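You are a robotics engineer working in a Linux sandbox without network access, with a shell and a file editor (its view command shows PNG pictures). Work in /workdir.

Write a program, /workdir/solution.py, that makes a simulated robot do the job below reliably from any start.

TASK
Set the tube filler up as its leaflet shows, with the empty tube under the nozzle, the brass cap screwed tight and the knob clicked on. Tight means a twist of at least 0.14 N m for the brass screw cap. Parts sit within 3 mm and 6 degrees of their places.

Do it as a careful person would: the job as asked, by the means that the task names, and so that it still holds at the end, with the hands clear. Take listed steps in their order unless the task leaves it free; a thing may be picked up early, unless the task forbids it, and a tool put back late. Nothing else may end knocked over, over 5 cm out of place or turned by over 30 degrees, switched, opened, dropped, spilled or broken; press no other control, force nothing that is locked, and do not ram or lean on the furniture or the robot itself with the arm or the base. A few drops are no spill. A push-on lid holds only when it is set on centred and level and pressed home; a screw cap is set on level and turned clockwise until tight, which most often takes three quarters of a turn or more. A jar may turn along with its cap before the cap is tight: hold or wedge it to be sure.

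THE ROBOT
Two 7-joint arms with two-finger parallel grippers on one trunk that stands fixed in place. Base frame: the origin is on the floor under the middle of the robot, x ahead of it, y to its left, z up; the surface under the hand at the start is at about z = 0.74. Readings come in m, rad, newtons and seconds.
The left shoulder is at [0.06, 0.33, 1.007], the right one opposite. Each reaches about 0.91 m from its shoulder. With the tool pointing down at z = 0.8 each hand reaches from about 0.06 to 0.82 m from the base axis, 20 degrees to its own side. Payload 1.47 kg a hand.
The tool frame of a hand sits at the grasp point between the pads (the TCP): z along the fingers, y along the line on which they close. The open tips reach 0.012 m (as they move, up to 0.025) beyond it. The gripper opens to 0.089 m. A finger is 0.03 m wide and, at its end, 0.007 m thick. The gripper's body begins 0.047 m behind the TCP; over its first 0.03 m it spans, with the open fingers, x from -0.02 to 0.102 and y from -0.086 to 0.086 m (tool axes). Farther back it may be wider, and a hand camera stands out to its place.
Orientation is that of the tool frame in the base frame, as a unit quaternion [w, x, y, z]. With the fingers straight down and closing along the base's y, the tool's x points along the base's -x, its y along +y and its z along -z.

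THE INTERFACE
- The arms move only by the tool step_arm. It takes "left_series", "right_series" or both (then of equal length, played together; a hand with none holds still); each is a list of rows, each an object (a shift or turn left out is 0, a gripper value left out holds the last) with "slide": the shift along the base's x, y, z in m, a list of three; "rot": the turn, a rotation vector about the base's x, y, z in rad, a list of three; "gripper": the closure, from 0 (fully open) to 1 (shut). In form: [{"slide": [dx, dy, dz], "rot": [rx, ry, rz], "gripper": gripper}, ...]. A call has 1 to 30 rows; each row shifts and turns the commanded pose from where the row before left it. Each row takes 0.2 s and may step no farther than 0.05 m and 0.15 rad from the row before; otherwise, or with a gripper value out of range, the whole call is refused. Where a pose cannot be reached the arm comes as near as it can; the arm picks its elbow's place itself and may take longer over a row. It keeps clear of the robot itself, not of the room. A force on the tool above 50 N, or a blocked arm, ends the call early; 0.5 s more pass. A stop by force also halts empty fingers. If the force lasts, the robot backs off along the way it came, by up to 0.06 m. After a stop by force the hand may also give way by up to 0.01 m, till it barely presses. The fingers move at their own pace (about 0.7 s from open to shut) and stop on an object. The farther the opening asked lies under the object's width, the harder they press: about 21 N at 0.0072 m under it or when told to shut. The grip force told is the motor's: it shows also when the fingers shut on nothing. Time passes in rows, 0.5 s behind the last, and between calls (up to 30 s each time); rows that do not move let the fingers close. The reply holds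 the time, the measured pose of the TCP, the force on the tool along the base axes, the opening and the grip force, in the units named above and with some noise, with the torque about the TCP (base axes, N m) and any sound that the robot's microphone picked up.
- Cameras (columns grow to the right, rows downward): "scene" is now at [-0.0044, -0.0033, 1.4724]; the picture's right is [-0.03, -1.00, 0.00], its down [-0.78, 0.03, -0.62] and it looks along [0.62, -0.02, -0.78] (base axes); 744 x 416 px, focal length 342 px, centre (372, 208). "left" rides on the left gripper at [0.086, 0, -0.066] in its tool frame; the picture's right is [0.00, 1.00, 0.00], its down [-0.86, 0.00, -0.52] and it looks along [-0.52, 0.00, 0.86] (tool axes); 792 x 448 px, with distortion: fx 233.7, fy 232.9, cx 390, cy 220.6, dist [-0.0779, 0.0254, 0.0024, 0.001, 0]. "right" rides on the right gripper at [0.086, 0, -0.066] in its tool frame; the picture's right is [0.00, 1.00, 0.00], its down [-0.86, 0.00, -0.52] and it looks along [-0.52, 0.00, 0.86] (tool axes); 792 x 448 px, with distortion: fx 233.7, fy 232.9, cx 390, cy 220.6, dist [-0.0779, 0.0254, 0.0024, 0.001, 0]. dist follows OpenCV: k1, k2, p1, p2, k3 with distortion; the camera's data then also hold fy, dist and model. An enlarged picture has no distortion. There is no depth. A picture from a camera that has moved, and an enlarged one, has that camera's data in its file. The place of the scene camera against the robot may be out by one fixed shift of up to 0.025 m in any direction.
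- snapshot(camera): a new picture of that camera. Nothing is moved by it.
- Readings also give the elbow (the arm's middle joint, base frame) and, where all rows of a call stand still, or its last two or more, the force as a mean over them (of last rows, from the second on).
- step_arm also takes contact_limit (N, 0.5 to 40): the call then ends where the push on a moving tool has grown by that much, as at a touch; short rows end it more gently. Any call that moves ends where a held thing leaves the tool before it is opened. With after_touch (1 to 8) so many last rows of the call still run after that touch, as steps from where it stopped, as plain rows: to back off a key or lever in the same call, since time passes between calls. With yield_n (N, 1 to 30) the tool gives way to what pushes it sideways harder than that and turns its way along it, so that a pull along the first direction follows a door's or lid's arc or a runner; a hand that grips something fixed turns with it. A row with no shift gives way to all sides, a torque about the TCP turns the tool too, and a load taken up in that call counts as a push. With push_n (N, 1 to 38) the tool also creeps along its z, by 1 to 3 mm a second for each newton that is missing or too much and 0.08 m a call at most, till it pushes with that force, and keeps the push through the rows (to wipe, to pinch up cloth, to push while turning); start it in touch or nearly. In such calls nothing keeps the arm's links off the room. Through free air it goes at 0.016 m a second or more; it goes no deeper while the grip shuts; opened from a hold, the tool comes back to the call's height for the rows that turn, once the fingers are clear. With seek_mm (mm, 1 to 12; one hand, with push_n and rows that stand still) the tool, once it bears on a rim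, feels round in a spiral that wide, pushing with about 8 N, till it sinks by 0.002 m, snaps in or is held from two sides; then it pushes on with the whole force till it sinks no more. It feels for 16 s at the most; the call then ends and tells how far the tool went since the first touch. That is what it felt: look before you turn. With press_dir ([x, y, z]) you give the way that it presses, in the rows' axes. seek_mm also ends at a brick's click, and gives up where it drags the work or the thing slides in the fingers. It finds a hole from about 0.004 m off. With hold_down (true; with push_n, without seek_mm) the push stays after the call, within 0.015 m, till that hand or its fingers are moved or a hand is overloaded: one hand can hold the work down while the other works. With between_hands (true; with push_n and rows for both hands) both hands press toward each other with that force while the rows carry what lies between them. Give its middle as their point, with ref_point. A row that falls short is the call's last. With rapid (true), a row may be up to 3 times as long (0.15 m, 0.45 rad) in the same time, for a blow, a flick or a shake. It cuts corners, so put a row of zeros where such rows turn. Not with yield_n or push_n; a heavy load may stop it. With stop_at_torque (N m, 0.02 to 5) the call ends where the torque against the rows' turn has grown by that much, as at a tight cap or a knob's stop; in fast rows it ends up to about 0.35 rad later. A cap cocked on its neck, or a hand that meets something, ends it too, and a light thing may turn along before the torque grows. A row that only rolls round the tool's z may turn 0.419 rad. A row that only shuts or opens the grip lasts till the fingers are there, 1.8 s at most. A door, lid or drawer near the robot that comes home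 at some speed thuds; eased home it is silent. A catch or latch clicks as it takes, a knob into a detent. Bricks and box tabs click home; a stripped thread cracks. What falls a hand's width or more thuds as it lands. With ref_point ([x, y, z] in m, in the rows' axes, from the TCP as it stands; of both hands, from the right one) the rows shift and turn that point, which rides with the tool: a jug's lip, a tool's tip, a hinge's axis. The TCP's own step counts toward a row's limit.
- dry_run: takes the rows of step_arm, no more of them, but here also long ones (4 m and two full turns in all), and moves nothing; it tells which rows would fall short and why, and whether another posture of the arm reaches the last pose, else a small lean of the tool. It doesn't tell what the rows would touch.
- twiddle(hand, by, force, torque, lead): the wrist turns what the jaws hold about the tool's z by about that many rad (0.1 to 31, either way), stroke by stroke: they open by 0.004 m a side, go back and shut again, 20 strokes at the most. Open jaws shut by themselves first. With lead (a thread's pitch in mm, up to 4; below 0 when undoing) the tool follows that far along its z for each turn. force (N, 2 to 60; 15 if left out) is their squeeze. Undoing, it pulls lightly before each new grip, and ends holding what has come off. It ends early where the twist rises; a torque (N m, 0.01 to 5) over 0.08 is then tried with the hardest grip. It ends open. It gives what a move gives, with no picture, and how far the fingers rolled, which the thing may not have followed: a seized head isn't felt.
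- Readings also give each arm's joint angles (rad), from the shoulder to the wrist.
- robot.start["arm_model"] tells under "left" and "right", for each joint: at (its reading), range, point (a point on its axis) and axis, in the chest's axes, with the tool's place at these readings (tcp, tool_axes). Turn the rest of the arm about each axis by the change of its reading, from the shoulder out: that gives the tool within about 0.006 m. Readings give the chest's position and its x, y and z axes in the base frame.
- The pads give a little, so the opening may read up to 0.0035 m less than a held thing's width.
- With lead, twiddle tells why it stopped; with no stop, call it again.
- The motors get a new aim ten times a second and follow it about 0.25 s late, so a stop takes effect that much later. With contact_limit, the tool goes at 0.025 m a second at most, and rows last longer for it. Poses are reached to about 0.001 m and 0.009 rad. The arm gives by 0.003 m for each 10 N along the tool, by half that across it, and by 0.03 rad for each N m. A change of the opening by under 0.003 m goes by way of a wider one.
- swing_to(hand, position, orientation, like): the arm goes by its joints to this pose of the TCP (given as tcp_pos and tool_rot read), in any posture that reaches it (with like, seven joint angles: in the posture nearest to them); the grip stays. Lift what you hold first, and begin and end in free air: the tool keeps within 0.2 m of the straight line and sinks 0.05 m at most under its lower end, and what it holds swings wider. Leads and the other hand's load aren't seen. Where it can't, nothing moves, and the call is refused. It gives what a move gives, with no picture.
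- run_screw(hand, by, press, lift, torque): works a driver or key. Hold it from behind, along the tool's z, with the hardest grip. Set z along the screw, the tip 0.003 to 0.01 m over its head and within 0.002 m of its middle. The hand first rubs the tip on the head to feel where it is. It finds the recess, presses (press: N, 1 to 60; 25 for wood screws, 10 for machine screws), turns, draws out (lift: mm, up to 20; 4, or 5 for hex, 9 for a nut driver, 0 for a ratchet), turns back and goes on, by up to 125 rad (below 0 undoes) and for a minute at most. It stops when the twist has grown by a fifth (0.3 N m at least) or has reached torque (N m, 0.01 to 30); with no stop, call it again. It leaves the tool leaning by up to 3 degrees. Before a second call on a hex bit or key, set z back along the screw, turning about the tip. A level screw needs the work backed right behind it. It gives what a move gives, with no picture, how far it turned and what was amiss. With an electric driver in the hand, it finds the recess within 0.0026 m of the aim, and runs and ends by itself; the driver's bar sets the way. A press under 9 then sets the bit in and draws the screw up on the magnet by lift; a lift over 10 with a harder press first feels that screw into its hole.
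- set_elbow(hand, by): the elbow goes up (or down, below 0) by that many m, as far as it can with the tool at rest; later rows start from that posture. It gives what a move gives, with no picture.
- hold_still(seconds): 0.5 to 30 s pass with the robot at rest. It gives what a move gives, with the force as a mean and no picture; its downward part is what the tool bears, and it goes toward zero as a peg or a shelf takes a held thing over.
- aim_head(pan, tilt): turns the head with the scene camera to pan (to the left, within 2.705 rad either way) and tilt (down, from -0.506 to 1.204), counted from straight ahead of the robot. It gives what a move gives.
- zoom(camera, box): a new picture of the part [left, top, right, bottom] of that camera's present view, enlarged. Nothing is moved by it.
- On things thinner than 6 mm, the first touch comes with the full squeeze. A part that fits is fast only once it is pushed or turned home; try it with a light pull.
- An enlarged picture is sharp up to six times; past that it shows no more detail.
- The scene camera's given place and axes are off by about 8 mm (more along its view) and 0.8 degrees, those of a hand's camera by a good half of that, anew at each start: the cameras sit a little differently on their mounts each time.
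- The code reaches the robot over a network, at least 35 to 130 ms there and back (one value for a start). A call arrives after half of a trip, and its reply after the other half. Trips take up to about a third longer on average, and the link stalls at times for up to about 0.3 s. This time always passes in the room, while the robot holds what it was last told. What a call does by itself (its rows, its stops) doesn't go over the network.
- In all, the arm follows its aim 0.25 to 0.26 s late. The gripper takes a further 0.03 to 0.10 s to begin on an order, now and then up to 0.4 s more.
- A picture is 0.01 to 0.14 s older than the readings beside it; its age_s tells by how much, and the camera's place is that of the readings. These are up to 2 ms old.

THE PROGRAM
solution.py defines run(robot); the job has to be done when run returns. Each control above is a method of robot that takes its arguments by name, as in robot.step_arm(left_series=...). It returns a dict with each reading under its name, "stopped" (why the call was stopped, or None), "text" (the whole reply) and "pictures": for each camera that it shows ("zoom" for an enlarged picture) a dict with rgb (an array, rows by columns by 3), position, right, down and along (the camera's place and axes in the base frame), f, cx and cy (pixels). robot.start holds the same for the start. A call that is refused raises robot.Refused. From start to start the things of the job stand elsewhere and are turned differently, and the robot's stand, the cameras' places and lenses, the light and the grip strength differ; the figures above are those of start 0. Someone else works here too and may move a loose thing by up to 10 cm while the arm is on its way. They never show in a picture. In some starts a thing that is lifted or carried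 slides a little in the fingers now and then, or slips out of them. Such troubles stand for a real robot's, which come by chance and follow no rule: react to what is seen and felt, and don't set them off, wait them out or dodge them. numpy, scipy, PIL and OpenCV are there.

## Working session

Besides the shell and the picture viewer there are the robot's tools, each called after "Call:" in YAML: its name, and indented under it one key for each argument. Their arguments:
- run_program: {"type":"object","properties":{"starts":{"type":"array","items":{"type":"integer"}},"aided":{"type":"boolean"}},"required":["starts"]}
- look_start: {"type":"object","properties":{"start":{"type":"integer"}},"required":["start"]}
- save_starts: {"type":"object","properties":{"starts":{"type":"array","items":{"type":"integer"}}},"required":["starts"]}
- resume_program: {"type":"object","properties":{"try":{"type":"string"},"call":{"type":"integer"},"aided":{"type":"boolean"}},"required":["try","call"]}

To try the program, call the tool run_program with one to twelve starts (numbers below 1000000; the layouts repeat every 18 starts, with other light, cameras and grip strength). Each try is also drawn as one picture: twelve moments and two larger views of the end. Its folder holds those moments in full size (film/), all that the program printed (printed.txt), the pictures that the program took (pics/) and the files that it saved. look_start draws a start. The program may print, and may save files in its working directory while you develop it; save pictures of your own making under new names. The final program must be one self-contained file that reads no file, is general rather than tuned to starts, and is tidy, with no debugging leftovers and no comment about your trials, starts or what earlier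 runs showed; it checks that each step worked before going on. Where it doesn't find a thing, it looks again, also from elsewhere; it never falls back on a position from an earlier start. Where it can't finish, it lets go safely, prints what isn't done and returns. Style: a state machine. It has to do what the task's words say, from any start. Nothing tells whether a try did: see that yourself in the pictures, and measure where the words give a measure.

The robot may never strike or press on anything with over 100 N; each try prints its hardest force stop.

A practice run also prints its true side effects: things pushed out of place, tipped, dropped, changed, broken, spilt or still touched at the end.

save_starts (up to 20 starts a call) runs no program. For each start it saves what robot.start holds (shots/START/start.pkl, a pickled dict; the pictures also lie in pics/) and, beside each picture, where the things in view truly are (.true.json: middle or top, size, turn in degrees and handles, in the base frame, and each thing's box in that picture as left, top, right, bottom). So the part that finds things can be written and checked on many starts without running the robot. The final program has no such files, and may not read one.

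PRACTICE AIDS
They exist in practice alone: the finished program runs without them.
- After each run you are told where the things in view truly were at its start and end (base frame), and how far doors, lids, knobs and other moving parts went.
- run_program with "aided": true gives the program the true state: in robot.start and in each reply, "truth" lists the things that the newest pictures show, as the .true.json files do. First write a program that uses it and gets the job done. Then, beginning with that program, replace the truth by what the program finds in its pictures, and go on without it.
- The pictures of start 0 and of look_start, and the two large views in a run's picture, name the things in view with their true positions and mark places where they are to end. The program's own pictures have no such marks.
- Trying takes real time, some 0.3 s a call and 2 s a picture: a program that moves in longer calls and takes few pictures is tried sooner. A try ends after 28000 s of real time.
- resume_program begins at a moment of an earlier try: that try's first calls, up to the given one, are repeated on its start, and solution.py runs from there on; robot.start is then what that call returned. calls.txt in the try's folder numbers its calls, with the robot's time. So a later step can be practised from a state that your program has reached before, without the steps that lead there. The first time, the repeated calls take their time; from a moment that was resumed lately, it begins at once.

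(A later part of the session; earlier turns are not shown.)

```bash
cd /workdir; sed -n 340,346p src/a_head.py; sed -n 1,42p src/b_vision.py; cat src/c_motion.py
```

```text
    width=36, grips=(13,), bites=(7.5, 2), entry=213, seat=201, ledge=5, rests=(0, 59.7, 90, 180))
PARTS = [SOCKET, TUBE, YOKE, NOZZLE, BARREL, PISTON, CAP, KNOB]
RACK_HOLES = [(np.array([0, y, 4]) * MM, np.eye(3)) for y in (32, -28)]
YOKE_STAND = 12 * MM
CAP_TIGHT = 174.6 * MM
BORE_RADIUS = 11.1 * MM
THREAD_RIDGES = 52 * MM, 60.5 * MM, 2.5 * MM

# ---------------------------------------------------------------- seeing

def disc(size):
    return cv2.getStructuringElement(cv2.MORPH_ELLIPSE, (size, size))


class View:
    """An enlarged picture with its camera's pose. mount corrects that pose (shift and turn)."""

    def __init__(self, picture, pose, mount, blockers=()):
        self.rgb = picture["rgb"]
        self.f = picture["f"]
        self.centre = np.array([picture["cx"], picture["cy"]]) - 0.5
        self.given = pose
        self.blockers = list(blockers)
        self.cache = {}
        self.remount(mount)

    def remount(self, mount):
        self.eye, self.R = compose(self.given, (mount[:3], turn(mount[3:])))

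    def project(self, points):
        v = (points - self.eye) @ self.R
        return v[..., :2] / np.maximum(v[..., 2:], 1e-3) * self.f + self.centre

    def on_plane(self, uv, z):
        rays = np.c_[(uv - self.centre) / self.f, np.ones(len(uv))] @ self.R.T
        return self.eye + rays * (z - self.eye[2]) / np.minimum(rays[:, 2:], -1e-3)

    def pixel_size(self, point):
        return max(float((point - self.eye) @ self.R[:, 2]), 0.02) / self.f

    def shows(self, uv):
        h, w = self.rgb.shape[:2]
        return np.all((uv > 3) & (uv < (w - 4, h - 4)), axis=-1)

    def blocked(self, points, blockers=()):
        """Which points are out of the picture, or behind the hand or these (solids, pose)."""
        out = ~self.shows(self.project(points))
        for solids, pose in self.blockers + list(blockers):
            if not out.all():


# ---------------------------------------------------------------- moving

STEP, TURN_STEP = 0.03, 0.11


class Trouble(Exception):
    """A step did not go as planned."""


class Kinematics:
    """The joints of one arm, to tell which poses it reaches with its elbow up."""

    def __init__(self, model, chest):
        self.at, self.range = np.array(model["at"]), np.array(model["range"])
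        self.points = placed(np.array(model["point"]), chest)
        self.axes = unit(model["axis"]) @ chest[1].T
        axes = Rotation.from_matrix(np.array(model["tool_axes"]).T).as_matrix()
        self.tool = compose(chest, (np.array(model["tcp"]), axes))
        self.shoulder = self.points[0]

    def chain(self, q):
        """The tool's pose, and each joint's place and axis."""
        pose, points, axes = (np.zeros(3), np.eye(3)), [], []
        for point, axis, angle in zip(self.points, self.axes, q - self.at):
            R = turn(axis * angle)
            points.append(pose[0] + pose[1] @ point)
            axes.append(pose[1] @ axis)
            pose = compose(pose, (point - R @ point, R))
        return compose(pose, self.tool), np.array(points), np.array(axes)

    def forearm(self, q):
        """Points along the forearm; none where there are no joint angles."""
        return () if q is None else np.linspace(*self.chain(q)[1][[5, 3]], 5)[:4]

    def solve_near(self, pose, q, free=(0, 1, 2, 3, 4, 5, 6)):
        """Joint angles near q for this tool pose, with the elbow not stretched; or None."""
        if length(pose[0] - WRIST * pose[1][:, 2] - self.shoulder) > 0.74:
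            return None
        q, free = q.copy(), list(free)
        for _ in range(30):
            (p, R), points, axes = self.chain(q)
            miss = np.r_[pose[0] - p, 0.3 * rotvec(pose[1] @ R.T)]
            if length(miss) < 2e-4:
                return q if q[3] > 0.6 else None
            J = np.c_[np.cross(axes, p - points), 0.3 * axes][free].T
            step = J.T @ np.linalg.solve(J @ J.T + 2e-4 * np.eye(6), miss)
            q[free] += step * min(1, 0.5 / np.abs(step).max())
        return None

    def solve(self, pose):
        """Joint angles for this tool pose, well within their ranges and not across the chest; or None."""
        out = pose[0] - 0.17 * pose[1][:, 2] - self.shoulder
        bearing = np.arctan2(out[1], out[0])
        if bearing * np.sign(self.shoulder[1]) < -1.1:
            return None
        q = np.array([self.axes[0, 2] * bearing, 0.3, 0, 1.5, 0, 1.2, 0])
        (_, R), _, axes = self.chain(q)
        x, y, z, w = Rotation.from_matrix(R.T @ pose[1]).as_quat()
        q[6] = np.sign(axes[6] @ R[:, 2]) * wrap(2 * np.arctan2(z, w))
        q = self.solve_near(pose, q, free=(0, 1, 3, 4, 5, 6))
        if q is None:
            return None
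        q[[4, 6]] = wrap(q[[4, 6]])
        inside = np.all((q > self.range[:, 0] + 0.25) & (q < self.range[:, 1] - 0.25))
        return q if inside and q[3] > 0.65 and q[5] > 0.25 else None


def line(a, b):
    """A straight path: it gives the tool's pose for t from 0 to 1."""
    return lambda t: between(a, b, t)


def strides(poses, step, turn_step):
    """How many steps it is from each pose to the next."""
    return [1e-9 + max(length(b[0] - a[0]) / step, length(rotvec(b[1] @ a[1].T)) / turn_step)
            for a, b in zip(poses, poses[1:])]


def paces(path, step, turn_step):
    """Into how many even steps a path has to be cut."""
    return int(np.ceil(8 * max(strides([path(t) for t in np.linspace(0, 1, 9)], step, turn_step))))


def stations(path):
    """Poses along a path, close enough together to check the room on it."""
    return [path(t) for t in np.linspace(0, 1, paces(path, 0.02, 0.2) + 1)]


def through(poses):
    """A path through these poses at an even pace."""
    marks = np.cumsum([0] + strides(poses, STEP, TURN_STEP))

    def path(t):
        at = np.interp(t * marks[-1], marks, np.arange(len(poses)))
        i = min(int(at), len(poses) - 2)
        return between(poses[i], poses[i + 1], at - i)

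    return path


class Body:
    """The robot's arms and cameras, with the latest readings."""

    def __init__(self, robot):
        self.robot = robot
        self.readings = robot.start
        chest = np.array(robot.start["chest position"]), np.array(robot.start["chest axes"]).T
        self.arms = {hand: Kinematics(robot.start["arm_model"][hand], chest) for hand in SIDE}
        self.lenses = dict(robot.start["pictures"])
        self.mounts = {camera: np.zeros(6) for camera in self.lenses}
        self.carried = {}
        self.heard = ""
        self.settled = False

    def call(self, name, **arguments):
        try:
            reply = getattr(self.robot, name)(**arguments)
        except self.robot.Refused as reason:
            raise Trouble(f"{name} was refused: {reason}") from None
        if "left_tcp_pos" in reply:
            self.readings = reply
            self.heard += str(reply.get("heard", ""))
            self.settled = name == "hold_still"
            for hand, part in list(self.carried.items()):
                if not self.grips(hand, part):
                    del self.carried[hand]
                    raise Trouble(f"the {part.name} slipped out of the {hand} hand")
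        return reply

    def rest(self):
        if not self.settled:
            self.call("hold_still", seconds=0.5)

    def pose(self, hand):
        w, x, y, z = self.readings[hand + "_tool_rot"]
        return np.array(self.readings[hand + "_tcp_pos"]), Rotation.from_quat([x, y, z, w]).as_matrix()

    def gap(self, hand):
        return self.readings[hand + "_finger_gap"]

    def grips(self, hand, part):
        return -4.5 * MM < self.gap(hand) - part.width < 3 * MM

    def squeezes(self, hand):
        return self.readings[hand + "_grasp_force"] > 2

    def clicked(self):
        return "snap" in self.heard or "click" in self.heard

    def joints(self, hand):
        return np.array(self.readings[hand + "_joint angles"])

    def weight(self, hand):
        """What the hand bears, in N."""
        return -self.call("hold_still", seconds=3.0)[hand + "_mean force"][2]

    def rows(self, hand, rows, **options):
        """Plays the rows; returns why they were stopped, or None."""
        for i in range(0, len(rows), 30):
            stopped = self.call("step_arm", **{hand + "_series": rows[i:i + 30]}, **options)["stopped"]
            if stopped:
                return stopped
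        return None

    def grip(self, hand, gap):
        self.carried.pop(hand, None)
        self.rows(hand, [{"gripper": float(np.clip(1 - gap / FULL_GAP, 0, 1))}])

    def follow(self, hand, path, step=STEP, **options):
        n = paces(path, step, TURN_STEP)
        t = np.r_[0.3, np.arange(1, n + 1) - 0.15, n] / n if n > 2 else np.arange(1, n + 1) / n
        poses = [self.pose(hand)] + [path(s) for s in t]
        return self.rows(hand, [{"slide": (b[0] - a[0]).tolist(), "rot": rotvec(b[1] @ a[1].T).tolist()}
                                for a, b in zip(poses, poses[1:])], **options)

    def glide(self, hand, goal, step=STEP, **options):
        return self.follow(hand, line(self.pose(hand), goal), step, **options)

    def feel(self, hand, goal, limit):
        """Goes slowly toward the goal; tells whether a touch of this force came first."""
        return "force" in (self.glide(hand, goal, 0.004, contact_limit=limit) or "")

    def press(self, hand, force, rows, **options):
        """Presses straight down with this force, for so many rows."""
        self.rows(hand, [{}] * rows, push_n=force, press_dir=[0, 0, -1], **options)

    def drag(self, hand, shift, floor):
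        """Presses on what lies under the fingers and slides it along, until the hand is stopped or sinks to floor."""
        legs = int(np.ceil(length(shift) / 0.02))
        tool = self.pose(hand)
        for _ in range(legs if self.feel(hand, shifted(tool, UP * (floor - tool[0][2])), 3) else 0):
            self.press(hand, 8, 6)
            if self.pose(hand)[0][2] < floor or self.feel(hand, shifted(self.pose(hand), shift / legs), 12):
                break

    def miss(self, hand, goal):
        p, R = self.pose(hand)
        return max(length(goal[0] - p), 0.08 * length(rotvec(goal[1] @ R.T)))

    def move(self, hand, goal):
        """Glides through free air to the goal, and makes sure of being there."""
        for _ in range(4):
            if self.miss(hand, goal) < 4 * MM:
                return
            self.expect_free(hand, self.glide(hand, goal))
        raise Trouble(f"the {hand} hand does not reach its aim")

    def travel(self, hand, paths, room):
        """Follows the paths; by feel where they leave little room."""
        caution = {"contact_limit": 4} if room < 0.012 else {}
        for path in paths:
            if self.miss(hand, path(1)) > 2 * MM:
                self.expect_free(hand, self.follow(hand, path, **caution))
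                if self.miss(hand, path(1)) > 0.03:
                    raise Trouble(f"the {hand} hand fell short on its way")
                self.move(hand, path(1))

    @staticmethod
    def expect_free(hand, stopped):
        if stopped and "held thing" not in stopped:
            raise Trouble(f"the {hand} hand was {stopped}")

    def swing(self, hand, goal):
        """Goes to the goal by the joints, which brings the arm into its elbow-up posture."""
        x, y, z, w = Rotation.from_matrix(goal[1]).as_quat()
        self.call("swing_to", hand=hand, position=goal[0].tolist(), orientation=[w, x, y, z],
                  like=self.arms[hand].solve(goal).tolist())
        self.move(hand, goal)

    def aim_head(self, pan, tilt):
        self.call("aim_head", pan=pan, tilt=tilt)
        self.rest()
        self.lenses["scene"] = self.call("snapshot", camera="scene")["pictures"]["scene"]

    def camera_pose(self, camera, picture):
        if camera in SIDE:
            return compose(self.pose(camera), HAND_CAMERA)
        axes = np.array([picture[k] for k in ("right", "down", "along")]).T
        return np.array(picture["position"]), Rotation.from_matrix(axes).as_matrix()

    def framing(self, camera, points, margin):
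        """The part of the camera's view that takes in these points, with a margin round them."""
        lens = self.lenses[camera]
        size = np.array(lens["rgb"].shape[1::-1])
        points = np.vstack([np.asarray(points) + margin * np.array(d) for d in product((-1, 1), (-1, 1), (0,))])
        uv = View(lens, self.camera_pose(camera, lens), self.mounts[camera]).project(points)
        low, high = np.clip(uv.min(0), 0, size), np.clip(uv.max(0), 0, size)
        half = size * max(((high - low) / size).max(), 1 / 6) / 2
        middle = np.clip((low + high) / 2, half, size - half)
        return np.round(np.r_[middle - half, middle + half]).astype(int).tolist()

    def look(self, camera, points, margin=0.0):
        """An enlarged picture of these points."""
        if camera in SIDE:
            self.rest()
        return self.zoom(camera, self.framing(camera, points, margin))

    def zoom(self, camera, box):
        picture = self.call("zoom", camera=camera, box=box)["pictures"]["zoom"]
        blockers = [(fingers(self.gap(camera)) + HAND_BODY, self.pose(camera))] if camera in SIDE else []
        return View(picture, self.camera_pose(camera, picture), self.mounts[camera], blockers)
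```

```bash
cd /workdir; cat src/d_plan.py
```

```text
# ---------------------------------------------------------------- planning

@dataclass
class Grasp:
    """held is the part's pose in the tool frame, and taken what that was when the fingers closed;
    opening is the gap between the fingers beforehand, and lifted the tool's pose once the part is clear."""
    hand: str
    tool: tuple
    held: tuple
    opening: float
    merit: float
    kind: tuple = ()
    taken: tuple = ()
    lifted: tuple = ()


@dataclass
class Push:
    """The fingers, parted by gap, go from the tool pose first to last, which moves the part at spot by shift.

    They press on top of the part and drag it, or else they push it from behind."""
    hand: str
    first: tuple
    last: tuple
    gap: float
    on_top: bool
    spot: np.ndarray
    shift: np.ndarray
    merit: float


def holding(part, yaw, pitch, grip, bite, aside=0.0):
    """The tool's pose in the part's frame; yaw and pitch count from a grip straight from above."""
    R = spin(yaw) @ turn([0, pitch, 0]) @ DOWN
    return UP * grip - R @ [aside, 0, finger_reach(part.width) - bite], R


def pinched(part, held):
    """The point of a held part that lies between the finger tips, in the tool frame."""
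    points = placed(part.grips[:, None] * UP, held)
    return min(points, key=lambda point: length(point - UP * (finger_reach(part.width) - 6 * MM)))


def bearings(part, pose, lean):
    """The (yaw, pitch) of the grips that lean by so much (above 0: the camera is on the high side)."""
    up, tilt = pose[1][2], tilt_of(pose)
    first = np.arctan2(up[1], up[0]) if np.sin(tilt) > 0.02 else -yaw_of(pose[1])
    for yaw in first + np.arange(0, 2 * np.pi, np.pi / 12) if part.round else (np.pi / 2, -np.pi / 2):
        if not part.round or abs(np.sin(yaw - first) * np.sin(tilt)) < 0.55:
            yield yaw, wrap(np.arctan2(np.sin(tilt) * np.cos(yaw - first), np.cos(tilt)) + lean)


def backed_off(tool):
    return shifted(tool, -tool[1][:, 2] * 0.05 + UP * 0.02)


def lean_cost(lean):
    return 14 * abs(lean) + 8 * lean ** 2


def posture_cost(q):
    return 4 * max(abs(q[6]) - 2.2, 0) + 4 * max(abs(q[4]) - 2.2, 0) + 5 * max(1.0 - q[3], 0) + 8 * max(0.6 - q[5], 0)


PUSH_LEANS = [0 * UP] + [by * axis for axis in np.eye(3)[:2] for by in (0.15, -0.15, 0.35, -0.35, 0.55, -0.55)]
UNMAPPED = np.vstack([lattice((0.3, 1.0), (MAPPED_WIDTH, 1.0), 0.025) * (1, side, 0) + UP * (TABLE_Z + 0.16)
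                      for side in SIDE.values()])


class Room:
    """Where the things stand, and how much room that leaves for a hand."""

    def __init__(self, body):
        self.body = body
        self.where = {}
        self.fixtures = self.clutter = np.zeros((0, 3))
        self.used_spots = []

    def seat(self, part):
        return shifted(self.where[BASE], UP * part.seat)

    def blockers(self, without=None):
        return [(thing.solids, pose) for thing, pose in self.where.items() if thing is not without]

    def map_clutter(self, view, least=0):
        """Notes what else stands on the bench; the fixtures count also where a part hides them now."""
        self.clutter = np.unique(np.vstack([self.fixtures, clutter(view, self.where, least)]), axis=0)

    def doubt_clutter(self, part, reach):
        """Strikes out the clutter within this reach of the ground that the part covers."""
        ground = cKDTree(placed(part.skin, self.where[part])[:, :2])
        self.clutter = self.clutter[ground.query(self.clutter[:, :2])[0] > reach]

    def cloud(self, without=None):
        """Points on all that a hand has to keep clear of; the bench beyond the map counts as filled."""
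        things = [placed(thing.skin, pose) for thing, pose in self.where.items() if thing is not without]
        return np.vstack([UNMAPPED, self.clutter, placed(BOLT_HEADS, self.where[BASE]), *things])

    def above_table(self, tool, gap):
        """How far the finger tips, and the rest of the hand, are from the table."""
        return [(np.vstack([b.corners for b in blocks]) @ tool[1][2]).min() + tool[0][2] - TABLE_Z
                for blocks in (fingers(gap), HAND_BODY + CAMERA_BODY)]

    def clearance(self, cloud, tool, gap, forearm=()):
        """The least distance of the hand from the cloud, up to 3 cm; -1 where it would meet the table."""
        tips, rest = self.above_table(tool, gap)
        if tips < 1.2 * MM or rest < 8 * MM:
            return -1
        x, y, z = tool[1].T @ (cloud - tool[0]).T
        near = (x > -0.09) & (x < 0.15) & (abs(y) < 0.12) & (z < 0.06)
        x, y, z, least = x[near], abs(y[near]), z[near], 0.03
        for block in fingers(gap)[:4] + HAND_BODY + CAMERA_BODY:
            low, high = block.low - least, block.high + least
            near = (z > low[2]) & (z < high[2]) & (x > low[0]) & (x < high[0]) & (y > low[1]) & (y < high[1])
            if near.any():
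                least = min(least, block.distance(np.stack([x[near], y[near], z[near]], 1)).min())
        for centre in forearm:
            high = cloud[cloud[:, 2] > centre[2] - FOREARM_RADIUS - least]
            nearest = np.linalg.norm(high - centre, axis=1).min(initial=centre[2] - TABLE_Z)
            least = min(least, nearest - FOREARM_RADIUS)
        return least

    def leeway(self, hand, tool, cloud, load):
        """The clearance of the arm and its load (part, held) at a tool pose."""
        arm = self.body.arms[hand]
        wrist_low = tool[0][2] - WRIST * tool[1][2, 2] < TABLE_Z + 0.3
        least = self.clearance(cloud, tool, self.body.gap(hand), arm.forearm(arm.solve(tool)) if wrist_low else ())
        if load:
            part, pose = load[0], compose(tool, load[1])
            least = min(least, part.lowest(pose) - TABLE_Z, part.distance(cloud, pose))
        return least

    def passage(self, hand, path, cloud, load):
        return min(self.leeway(hand, tool, cloud, load) for tool in stations(path))

    def lowered(self, hand, path, floor, cloud, load):
        """The path let down toward a floor as far as the things below allow, with one hump at the most."""
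        poses, levels = stations(path), []
        for pose in poses:
            while pose[0][2] > floor + 0.01 and self.leeway(hand, shifted(pose, -UP * 0.015), cloud, load) > 0.025:
                pose = shifted(pose, -UP * 0.015)
            levels.append(pose[0][2])
        levels = ndimage.grey_dilation(levels, structure=-0.04 * np.maximum(abs(np.arange(-8, 9)) - 1, 0))
        levels = np.minimum(np.maximum.accumulate(levels), np.maximum.accumulate(levels[::-1])[::-1])
        return through([shifted(pose, UP * min(z - pose[0][2], 0)) for pose, z in zip(poses, levels)])

    def raised(self, hand, pose, q, level):
        """The pose lifted to a level and drawn back as far as the reach asks, with its joint angles."""
        arm = self.body.arms[hand]
        back = unit((arm.shoulder - pose[0]) * (1, 1, 0))
        for by in np.arange(0, 0.2, 0.015):
            high = shifted(pose, UP * max(level - pose[0][2], 0) + back * by)
            joints = arm.solve_near(high, q)
            if joints is not None:
                return high, joints
        return pose, q

    def porch(self, hand, end, q, cloud, load):
        """The end of a way if the way up from it is free; else the nearest pose beside it where it is."""
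        least = min(self.leeway(hand, end, cloud, load), 0.008) - 1.5 * MM
        level = max(placed(thing.skin, pose)[:, 2].max() for thing, pose in self.where.items()) + 0.06
        for far, angle in [(0, 0), *product((0.015, 0.03, 0.05, 0.08), np.arange(0, 2 * np.pi, np.pi / 4))]:
            pose = shifted(end, spin(angle)[:, 0] * far)
            if self.body.arms[hand].solve_near(pose, q) is not None:
                rise = line(pose, self.raised(hand, pose, q, level)[0])
                if (self.passage(hand, rise, cloud, load) > (0.008 if far else least)
                        and self.passage(hand, line(end, pose), cloud, load) > least):
                    return pose
        return end

    def way(self, hand, goal, load=None):
        """Paths that lead up, across and down to the goal; and the room on them.

        A load is carried as low as the things on the bench allow."""
        arm, start, cloud = self.body.arms[hand], self.body.pose(hand), self.cloud()
        q_start, q_goal = self.body.joints(hand), arm.solve(goal)
        at_start, at_goal = (self.leeway(hand, end, cloud, load) for end in (start, goal))
        if q_goal is None or at_goal < -2 * MM:
            raise Trouble(f"the aim is out of the {hand} hand's reach")
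        first, last = self.porch(hand, start, q_start, cloud, load), self.porch(hand, goal, q_goal, cloud, load)

        def room_on(path, at_end):
            least = self.passage(hand, path, cloud, load)
            return least if least < min(at_end, 0.003) - 2 * MM else least + max(0.015, 0.025 - at_end)

        def by_way_of(across):
            rise, sink = line(first, across(0)), line(across(1), last)
            least = min(room_on(rise, at_start), self.passage(hand, across, cloud, load), room_on(sink, at_goal))
            return [line(start, first), rise, across, sink, line(last, goal)], least

        paths, room = None, 0
        for level in np.arange(max(start[0][2], goal[0][2]), 1.22, 0.03):
            q_up, q_down = self.raised(hand, first, q_start, level)[1], self.raised(hand, last, q_goal, level)[1]
            higher = by_way_of(lambda t, a=q_up, b=q_down: arm.chain(a + (b - a) * t)[0])
            if higher[1] > room + 2 * MM:
                paths, room = higher
            if room > 0.022:
                break
        if not paths:
            raise Trouble(f"there is no clear way for the {hand} hand")
        if load:
            low = by_way_of(self.lowered(hand, paths[2], min(start[0][2], goal[0][2]), cloud, load))
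            if low[1] > min(room - MM, 0.02):
                paths, room = low
        return paths, room if min(at_start, at_goal) > 2 * MM else 0

    def vantage(self, hand, target, distance, yaw, lean=0.0):
        """A tool pose whose camera faces the target, leaning outward as far as the reach asks; or None.

        The hand stays higher than any part that may stand there unknown."""
        arm, cloud = self.body.arms[hand], self.cloud()
        outward = np.cross(unit((target - arm.shoulder) * (1, 1, 0)), UP)
        for farther, more in product((0, 0.015, 0.03, 0.045, 0.07, 0.1, 0.15), (0, 0.15, 0.3, 0.45, 0.6)):
            R = turn(outward * (lean + more)) @ spin(yaw) @ DOWN
            tool = target - R @ (HAND_CAMERA[1][:, 2] * (distance + farther) + HAND_CAMERA[0]), R
            q = arm.solve(tool) if min(self.above_table(tool, 0)) > TUBE.height + 0.016 else None
            if q is not None and all(self.clearance(cloud, tool, gap, arm.forearm(q)) > 0.02
                                     for gap in (FULL_GAP, FULL_GAP / 2, 0)):
                return tool
        return None

    def outlooks(self, points, distance, without=None):
        """Up to two (hand, tool pose) for near and unhidden views of these points from different sides."""
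        target, found = points.mean(0), []
        for hand, yaw in product(SIDE, np.arange(0, 2 * np.pi, np.pi / 4)):
            tool = self.vantage(hand, target, distance, yaw)
            if tool is not None:
                eye = compose(tool, HAND_CAMERA)[0]
                behind = np.any([hidden(points, eye, *blocker, 0) for blocker in self.blockers(without)], axis=0)
                cost = behind.mean() + 3 * length(eye - target) + 0.2 * length(tool[0] - self.body.arms[hand].shoulder)
                found.append((cost, hand, tool, unit(eye - target)))
        if not found:
            return []
        first = min(found, key=lambda f: f[0])
        second = min(found, key=lambda f: f[0] - min(angle_between(f[3], first[3]), 0.95) + 0.1 * (f[1] != first[1]))
        return [first[1:3], second[1:3]][:1 + (second is not first)]

    def approach(self, hand, part, relative, cloud):
        """The grasp at this tool pose in the part's frame, if the hand gets there."""
        arm, tool = self.body.arms[hand], compose(self.where[part], relative)
        over = backed_off(tool)
        if self.above_table(tool, part.width)[0] < 1.2 * MM:
            return None
        options = []
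        for spare in (0.018, 0.009, 0.005):
            room = min(self.clearance(cloud, between(tool, over, t), part.width + spare) for t in (0, 0.3, 0.6, 1))
            options += [(room, spare)] * bool(room > 1.2 * MM)
            if room > 0.012 or spare < 0.01 and not -MM < room <= 1.2 * MM:
                break
        if not options:
            return None
        room, spare = max(options, key=lambda o: min(o[0], 0.012) + 0.25 * o[1])
        q = arm.solve(tool)
        high = None if q is None else arm.solve(over)
        if high is None or np.abs(high - q).max() > 0.9:
            return None
        if self.clearance(cloud, tool, part.width, [*arm.forearm(q), *arm.forearm(high)]) < MM:
            return None
        merit = ((min(room, 0.012) + 0.25 * spare) / MM - lean_cost(angle_between(tool[1][:, 2], -UP))
                 - posture_cost(q) - posture_cost(high) - 0.5 * abs(abs(q[6]) - 1.4)
                 - 3 * length(tool[0] - arm.shoulder))
        return Grasp(hand, tool, invert(relative), part.width + spare, merit)

    def grasps(self, part, lean, grips):
        """The grasps of the part where it is that lean by so much, at these heights on it."""
        pose = self.where[part]
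        cloud = self.cloud(part)
        for (yaw, pitch), hand, grip in product(bearings(part, pose, lean), SIDE, grips):
            if self.body.arms[hand].solve(compose(pose, holding(part, yaw, pitch, grip, 0))) is None:
                continue
            asides = (0, 8 * MM, -8 * MM) if abs(np.sin(pitch)) + abs(lean) > 0.1 else (0,)
            for bite, aside in product(part.bites, asides):
                relative = holding(part, yaw, pitch, grip, bite, aside)
                palm = HAND_BODY[0].distance(placed(part.skin, invert(relative))).min()
                grasp = self.approach(hand, part, relative, cloud) if palm > 4 * MM else None
                if grasp:
                    grasp.merit += 0.9 * bite / MM - 0.15 * abs(aside) / MM
                    grasp.kind = hand, round(pitch, 2), grip, bite, aside, 0 if part.round else yaw
                    yield grasp

    def prospect(self, part, pose, cloud):
        """For a lying part: how well a hand could come in low from beyond its top end, to turn it upright."""
        up, merits = pose[1][2], [0]
        tool = compose(pose, holding(part, np.arctan2(-up[1], -up[0]), 0.8 - tilt_of(pose), part.grips[0], -0.01))
        for arm in self.body.arms.values():
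            q = arm.solve(tool)
            if q is not None:
                room = self.clearance(cloud, tool, part.width + 0.018, arm.forearm(q))
                merits.append(min(room, 0.025) / MM - posture_cost(q))
        return max(merits)

    def placing(self, hand, part, held, goal, drop, any_turn):
        """The best (merit, pose of the part) for lowering it by drop onto the goal; or None."""
        arm, cloud = self.body.arms[hand], self.cloud(part)
        across = compose(goal, invert(held))[1][:, 1]
        square = yaw_of(self.where[BASE][1]) - np.arctan2(across[1], across[0]) if any_turn else 0
        middle, best = part.middle(goal), None
        for angle in square + np.arange(0, 2 * np.pi, np.pi / 12 if any_turn else np.pi):
            pose = turned(goal, UP * angle, middle)
            tool = compose(pose, invert(held))
            room = min(self.clearance(cloud, tool, part.width) + 0.5 * MM,
                       self.clearance(cloud, tool, part.width + 0.012))
            q = arm.solve(tool) if room > 1.2 * MM else None
            high = None if q is None else arm.solve(shifted(tool, UP * drop))
            if high is None or np.abs(high - q).max() > 0.9:
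                continue
            room = min(room, self.clearance(cloud, shifted(tool, UP * drop / 2), part.width + 0.012),
                       self.clearance(cloud, backed_off(tool), part.width + 0.012, arm.forearm(q)))
            eye = compose(tool, HAND_CAMERA)[0] + UP * drop
            unseen = hidden(placed(part.core, pose) + UP * drop, eye, POSTS, self.where[BASE], 3 * MM).mean()
            merit = (min(room, 0.008) / MM - lean_cost(angle_between(tool[1][:, 2], -UP)) - posture_cost(q)
                     - posture_cost(high) - 0.4 * abs(q[6] - self.body.joints(hand)[6]) - 12 * unseen)
            if tilt_of(goal) > 1.2:
                merit += self.prospect(part, pose, cloud)
            if room > 1.2 * MM and (best is None or merit > best[0]):
                best = merit, pose
        return best

    def fitting(self, hand, part, held):
        """The best (merit, pose of the part) for fitting it as it is held; or None."""
        if angle_between(held[1][:, 2], -UP) > 1.3:
            return None
        return self.placing(hand, part, held, self.seat(part), part.entry - part.seat + HOVER, part.round)

    def free_spots(self, hand, part):
        """A few spots apart from each other where the part has room on the bench; new ones go before used ones."""
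        spots, chosen = lattice((0.32, 0.62), (-0.36, 0.5), 0.03), []
        free = cKDTree(self.cloud(part)[::3, :2]).query(spots[:, :2])[0]
        appeal = np.minimum(free, 0.13) - 0.2 * np.linalg.norm(spots - (0.46, 0.15 * SIDE[hand], 0), axis=1)
        for used in self.used_spots:
            appeal -= 0.04 * (np.linalg.norm(spots - used, axis=1) < 0.06)
        for i in np.argsort(-appeal):
            if free[i] > part.radius + 0.04 and all(length(spots[i] - spot) > 0.1 for spot in chosen):
                chosen.append(spots[i])
        return chosen[:4]

    def staging(self, hand, part, held, tilts, level=TABLE_Z):
        """The best (merit, pose of the part) for resting it on a free spot, at the least of these tilts; or None."""
        spots, hinge = self.free_spots(hand, part), unit(held[1][1] * (1, 1, 0))
        for tilt in tilts:
            found = []
            for spot, sign in product(spots, (1, -1) if np.sin(tilt) > 0.1 else (1,)):
                goal = shifted(part.resting(turn(hinge * sign * tilt), level), spot)
                if compose(goal, invert(held))[1][2, 2] < -0.15:
                    found.append(self.placing(hand, part, held, goal, 0.03, True))
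            if any(found):
                merit, pose = max(filter(None, found), key=lambda f: f[0])
                return merit - 40 * tilt, pose
        return None

    def plan(self, part, failed, to_fit=True):
        """The best grasp for fitting the part, else for resting it more upright or more in the open; or None.

        failed lists the tool's rotations in grasps that did not work."""
        tilt = tilt_of(self.where[part])
        tilts = part.rests[part.rests < tilt + 0.9]
        leans = sorted(np.r_[-0.55, np.arange(-0.45, 1.4, 0.15)].round(2), key=abs)
        grasps = lru_cache(lambda lean, grips: sorted(self.grasps(part, lean, grips), key=lambda g: -g.merit))
        usual, others = tuple(part.grips[:1]), tuple(part.grips[1:])
        aims = [(lambda g: self.fitting(g.hand, part, g.held), usual, 0.16 + tilt / 2)] * to_fit + [
            (lambda g: self.staging(g.hand, part, g.held, tilts), grips, 0.16 + tilt) for grips in (usual, others)]
        for onward, grips, slack in aims:
            best, outcomes, limit = (-np.inf, None), {}, np.inf
            for lean in leans:
                if abs(lean) > limit or best[0] > 17 + 0.9 * part.bites[0] / MM:
                    break
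                for grasp in grasps(lean, grips):
                    failures = sum(max(1 - length(rotvec(grasp.tool[1].T @ R)), 0) for R in failed)
                    merit = grasp.merit - 6 * failures if failures < 1.8 else -np.inf
                    if merit + 8 > best[0] and grasp.kind not in outcomes:
                        outcomes[grasp.kind] = onward(grasp)
                    if outcomes.get(grasp.kind) and merit + outcomes[grasp.kind][0] > best[0]:
                        best, limit = (merit + outcomes[grasp.kind][0], grasp), min(limit, abs(lean) + slack)
            if best[1]:
                return best[1]
        return None

    def finger_room(self, part, pose, cloud):
        """The most room that the hand has round the part at this pose, coming from about straight above."""
        return max(self.clearance(cloud, compose(pose, holding(part, yaw, pitch, grip, part.bites[-1])),
                                  part.width + 0.009)
                   for lean in (0, 0.6) for yaw, pitch in list(bearings(part, pose, lean))[::2]
                   for grip in part.grips[::2])

    def slides(self, part):
        """For each way in which the part can slide more into the open: (merit, shift), the best first."""
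        pose = self.where[part]
        cloud, skin, axis = self.cloud(part), placed(part.skin, pose), pose[1][:, 2]
        tree, rolls = cKDTree(cloud), length(axis[:2]) > 0.5
        heading = np.arctan2(axis[1], axis[0]) if rolls else yaw_of(pose[1])
        along_walls = yaw_of(self.where[BASE][1]) - heading + np.arange(4) * np.pi / 2

        def jam(shift):
            return np.array([part.holds(self.clutter - shift, pose, 0).sum()] + [
                thing.holds(skin + shift, at, -2 * MM).sum() for thing, at in self.where.items() if thing is not part])

        def openness(shift):
            near = cloud[np.linalg.norm(cloud - pose[0] - shift, axis=1) < 0.25]
            return (1.5 * np.clip(self.finger_room(part, shifted(pose, shift), near), -0.004, 0.012)
                    + 0.3 * min(tree.query(skin + shift)[0].min(), 0.025)) / MM

        found, jammed, open_now = [], jam(0), openness(0)
        for angle in np.r_[np.arange(0, 2 * np.pi, np.pi / 12), along_walls]:
            options = []
            for far in (0.005, 0.01, 0.015, *np.arange(0.02, 0.16, 0.01)):
                shift = spin(heading + angle)[:, 0] * far
                if np.any(jam(shift) > jammed + 3) or skin[:, 0].min() + shift[0] < WORK_AREA[0][0] + 0.08:
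                    break
                gain = openness(shift) - max(open_now, 0)
                effort = max(40 * (far - 0.03), 200 * (0.03 - far)) + 10 * rolls * abs(np.sin(angle))
                options.append((gain - effort, shift))
                if gain > 25:
                    break
            found += sorted(options, key=lambda o: -o[0])[:1]
        return sorted(found, key=lambda f: -f[0])

    def shoves(self, part, shift, cloud):
        """(cost, first and last tool pose, gap) for each way to push the part by this shift from behind."""
        pose, ahead = self.where[part], unit(shift)
        skin, heading = placed(part.skin, pose), spin(np.arctan2(ahead[1], ahead[0]))
        middle = part.middle(pose) * (1, 1, 0) + UP * part.lowest(pose)
        back = ((middle - skin) @ ahead).max()
        for quarter, lean, height, aside in product(range(4), PUSH_LEANS, (5, 10, 15), range(-20, 21, 4)):
            R = heading @ turn(lean) @ spin(quarter * np.pi / 2) @ DOWN
            behind = back + (0.016 if quarter % 2 else 0.019)
            first = middle + heading @ (-behind, aside * MM, height * MM) - R[:, 2] * finger_reach(0), R
            if min(self.clearance(points, first, 0) for points in (cloud, skin)) < 1.5 * MM:
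                continue
            touch = next((by for by in np.arange(0, behind, 3 * MM)
                          if self.clearance(skin, shifted(first, ahead * by), 0) < -MM), None)
            if touch is not None:
                cost = 3 + lean_cost(length(lean)) + 0.3 * (height + abs(aside))
                yield cost, first, shifted(first, ahead * touch + shift), 0

    def presses(self, part, cloud):
        """(cost, tool pose, gap) for each way to press on the part's top; one that rolls is held astride."""
        pose = self.where[part]
        skin, axis = placed(part.skin, pose), pose[1][:, 2 if part.round else 1]
        heading, top = spin(np.arctan2(axis[1], axis[0])), skin[:, 2].max()
        tall, rolls = top - part.lowest(pose), part.round and abs(axis[2]) < 0.8
        for quarter, lean, along, share in product(range(0, 4, 1 + rolls), PUSH_LEANS, range(-40, 41, 8),
                                                   (0.4, 0.65) if rolls else (0,)):
            if rolls and abs(lean[0]) > share - 0.2:
                continue
            R, gap = heading @ turn(lean) @ spin(quarter * np.pi / 2) @ DOWN, share * tall
            centre = part.middle(pose) * (1, 1, 0) + heading @ (along * MM, 0, top - tall / 2 * rolls)
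            tool = centre - R[:, 2] * (tall / 2 * rolls + 0.02 + finger_reach(gap)), R
            for _ in range(5):
                tool = shifted(tool, R[:, 2] * max(self.clearance(skin, tool, gap), 0))
            if abs(self.clearance(skin, tool, gap)) < MM < self.clearance(cloud, tool, gap):
                below_top = top - TABLE_Z - self.above_table(tool, gap)[0]
                wobble = 0.4 * below_top + 0.15 * abs(along) * MM + 0.5 * max(tall - 0.04, 0) - 0.3 * gap
                yield lean_cost(length(lean)) + wobble / MM, tool, gap

    def plan_push(self, part, tried):
        """The best push that brings the part into the open, unlike those tried from the same spot; or None."""
        best, spot, slides = None, self.where[part][0], self.slides(part)
        self.doubt_clutter(part, 0.014)
        cloud = self.cloud(part)
        presses = list(self.presses(part, cloud))
        for gain, shift in slides:
            alike = [push for push in tried if length(push.spot - spot) < 0.02 and unit(push.shift) @ unit(shift) > 0.85]
            drags = ((cost, tool, shifted(tool, shift), gap) for cost, tool, gap in presses)
            for on_top, strokes in ((True, drags), (False, self.shoves(part, shift, cloud))):
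                promise = gain - sum(12 if push.on_top == on_top else 4 for push in alike)
                for cost, first, last, gap in strokes if not best or promise + 6 > best.merit else ():
                    if best and promise + 6 - cost < best.merit:
                        continue
                    way = stations(through([backed_off(first), first, last, backed_off(last)])) + [first, last]
                    room = min(self.clearance(cloud, tool, gap) for tool in way)
                    for hand in SIDE if room > MM else ():
                        joints = [self.body.arms[hand].solve(tool) for tool in (backed_off(first), first, last)]
                        if all(q is not None for q in joints) and np.ptp(joints, axis=0).max() < 0.9:
                            merit = promise + min(room, 0.006) / MM - cost - max(map(posture_cost, joints))
                            if not best or merit > best.merit:
                                best = Push(hand, first, last, gap, on_top, spot, shift, merit)
        return best

    def neighbours(self, part, among):
        """Those of these things that stand within a finger's room of the part, the nearest first."""
        tree = cKDTree(placed(part.skin, self.where[part]))
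        gaps = {thing: tree.query(placed(thing.skin, self.where[thing]))[0].min()
                for thing in among if thing in self.where and thing is not part}
        return sorted((thing for thing in gaps if gaps[thing] < 0.04), key=gaps.get)

    def cap_grasps(self):
        """The best pair of grasps: a nearly level one to hold the barrel, and one from above to turn the cap."""
        yaws, pairs = np.arange(0, 2 * np.pi, np.pi / 12), []
        for holder, turner in (("left", "right"), ("right", "left")):
            cloud = self.cloud(BARREL)
            holds = [self.approach(holder, BARREL, holding(BARREL, yaw, 0.1 - np.pi / 2, 30 * MM, 11 * MM), cloud)
                     for yaw in yaws]
            holds = [g for g in holds if g and g.tool[1][0, 2] > -0.1 and g.tool[1][1, 2] * SIDE[holder] < -0.3]
            cloud = self.cloud(CAP)
            turns = [self.approach(turner, CAP, holding(CAP, yaw, 0, CAP.grips[0], CAP.bites[0]), cloud)
                     for yaw in yaws]
            if holds and any(turns):
                pairs.append([max(filter(None, grasps), key=lambda g: g.merit) for grasps in (holds, turns)])
        return max(pairs, key=lambda pair: pair[0].merit + pair[1].merit, default=None)
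```

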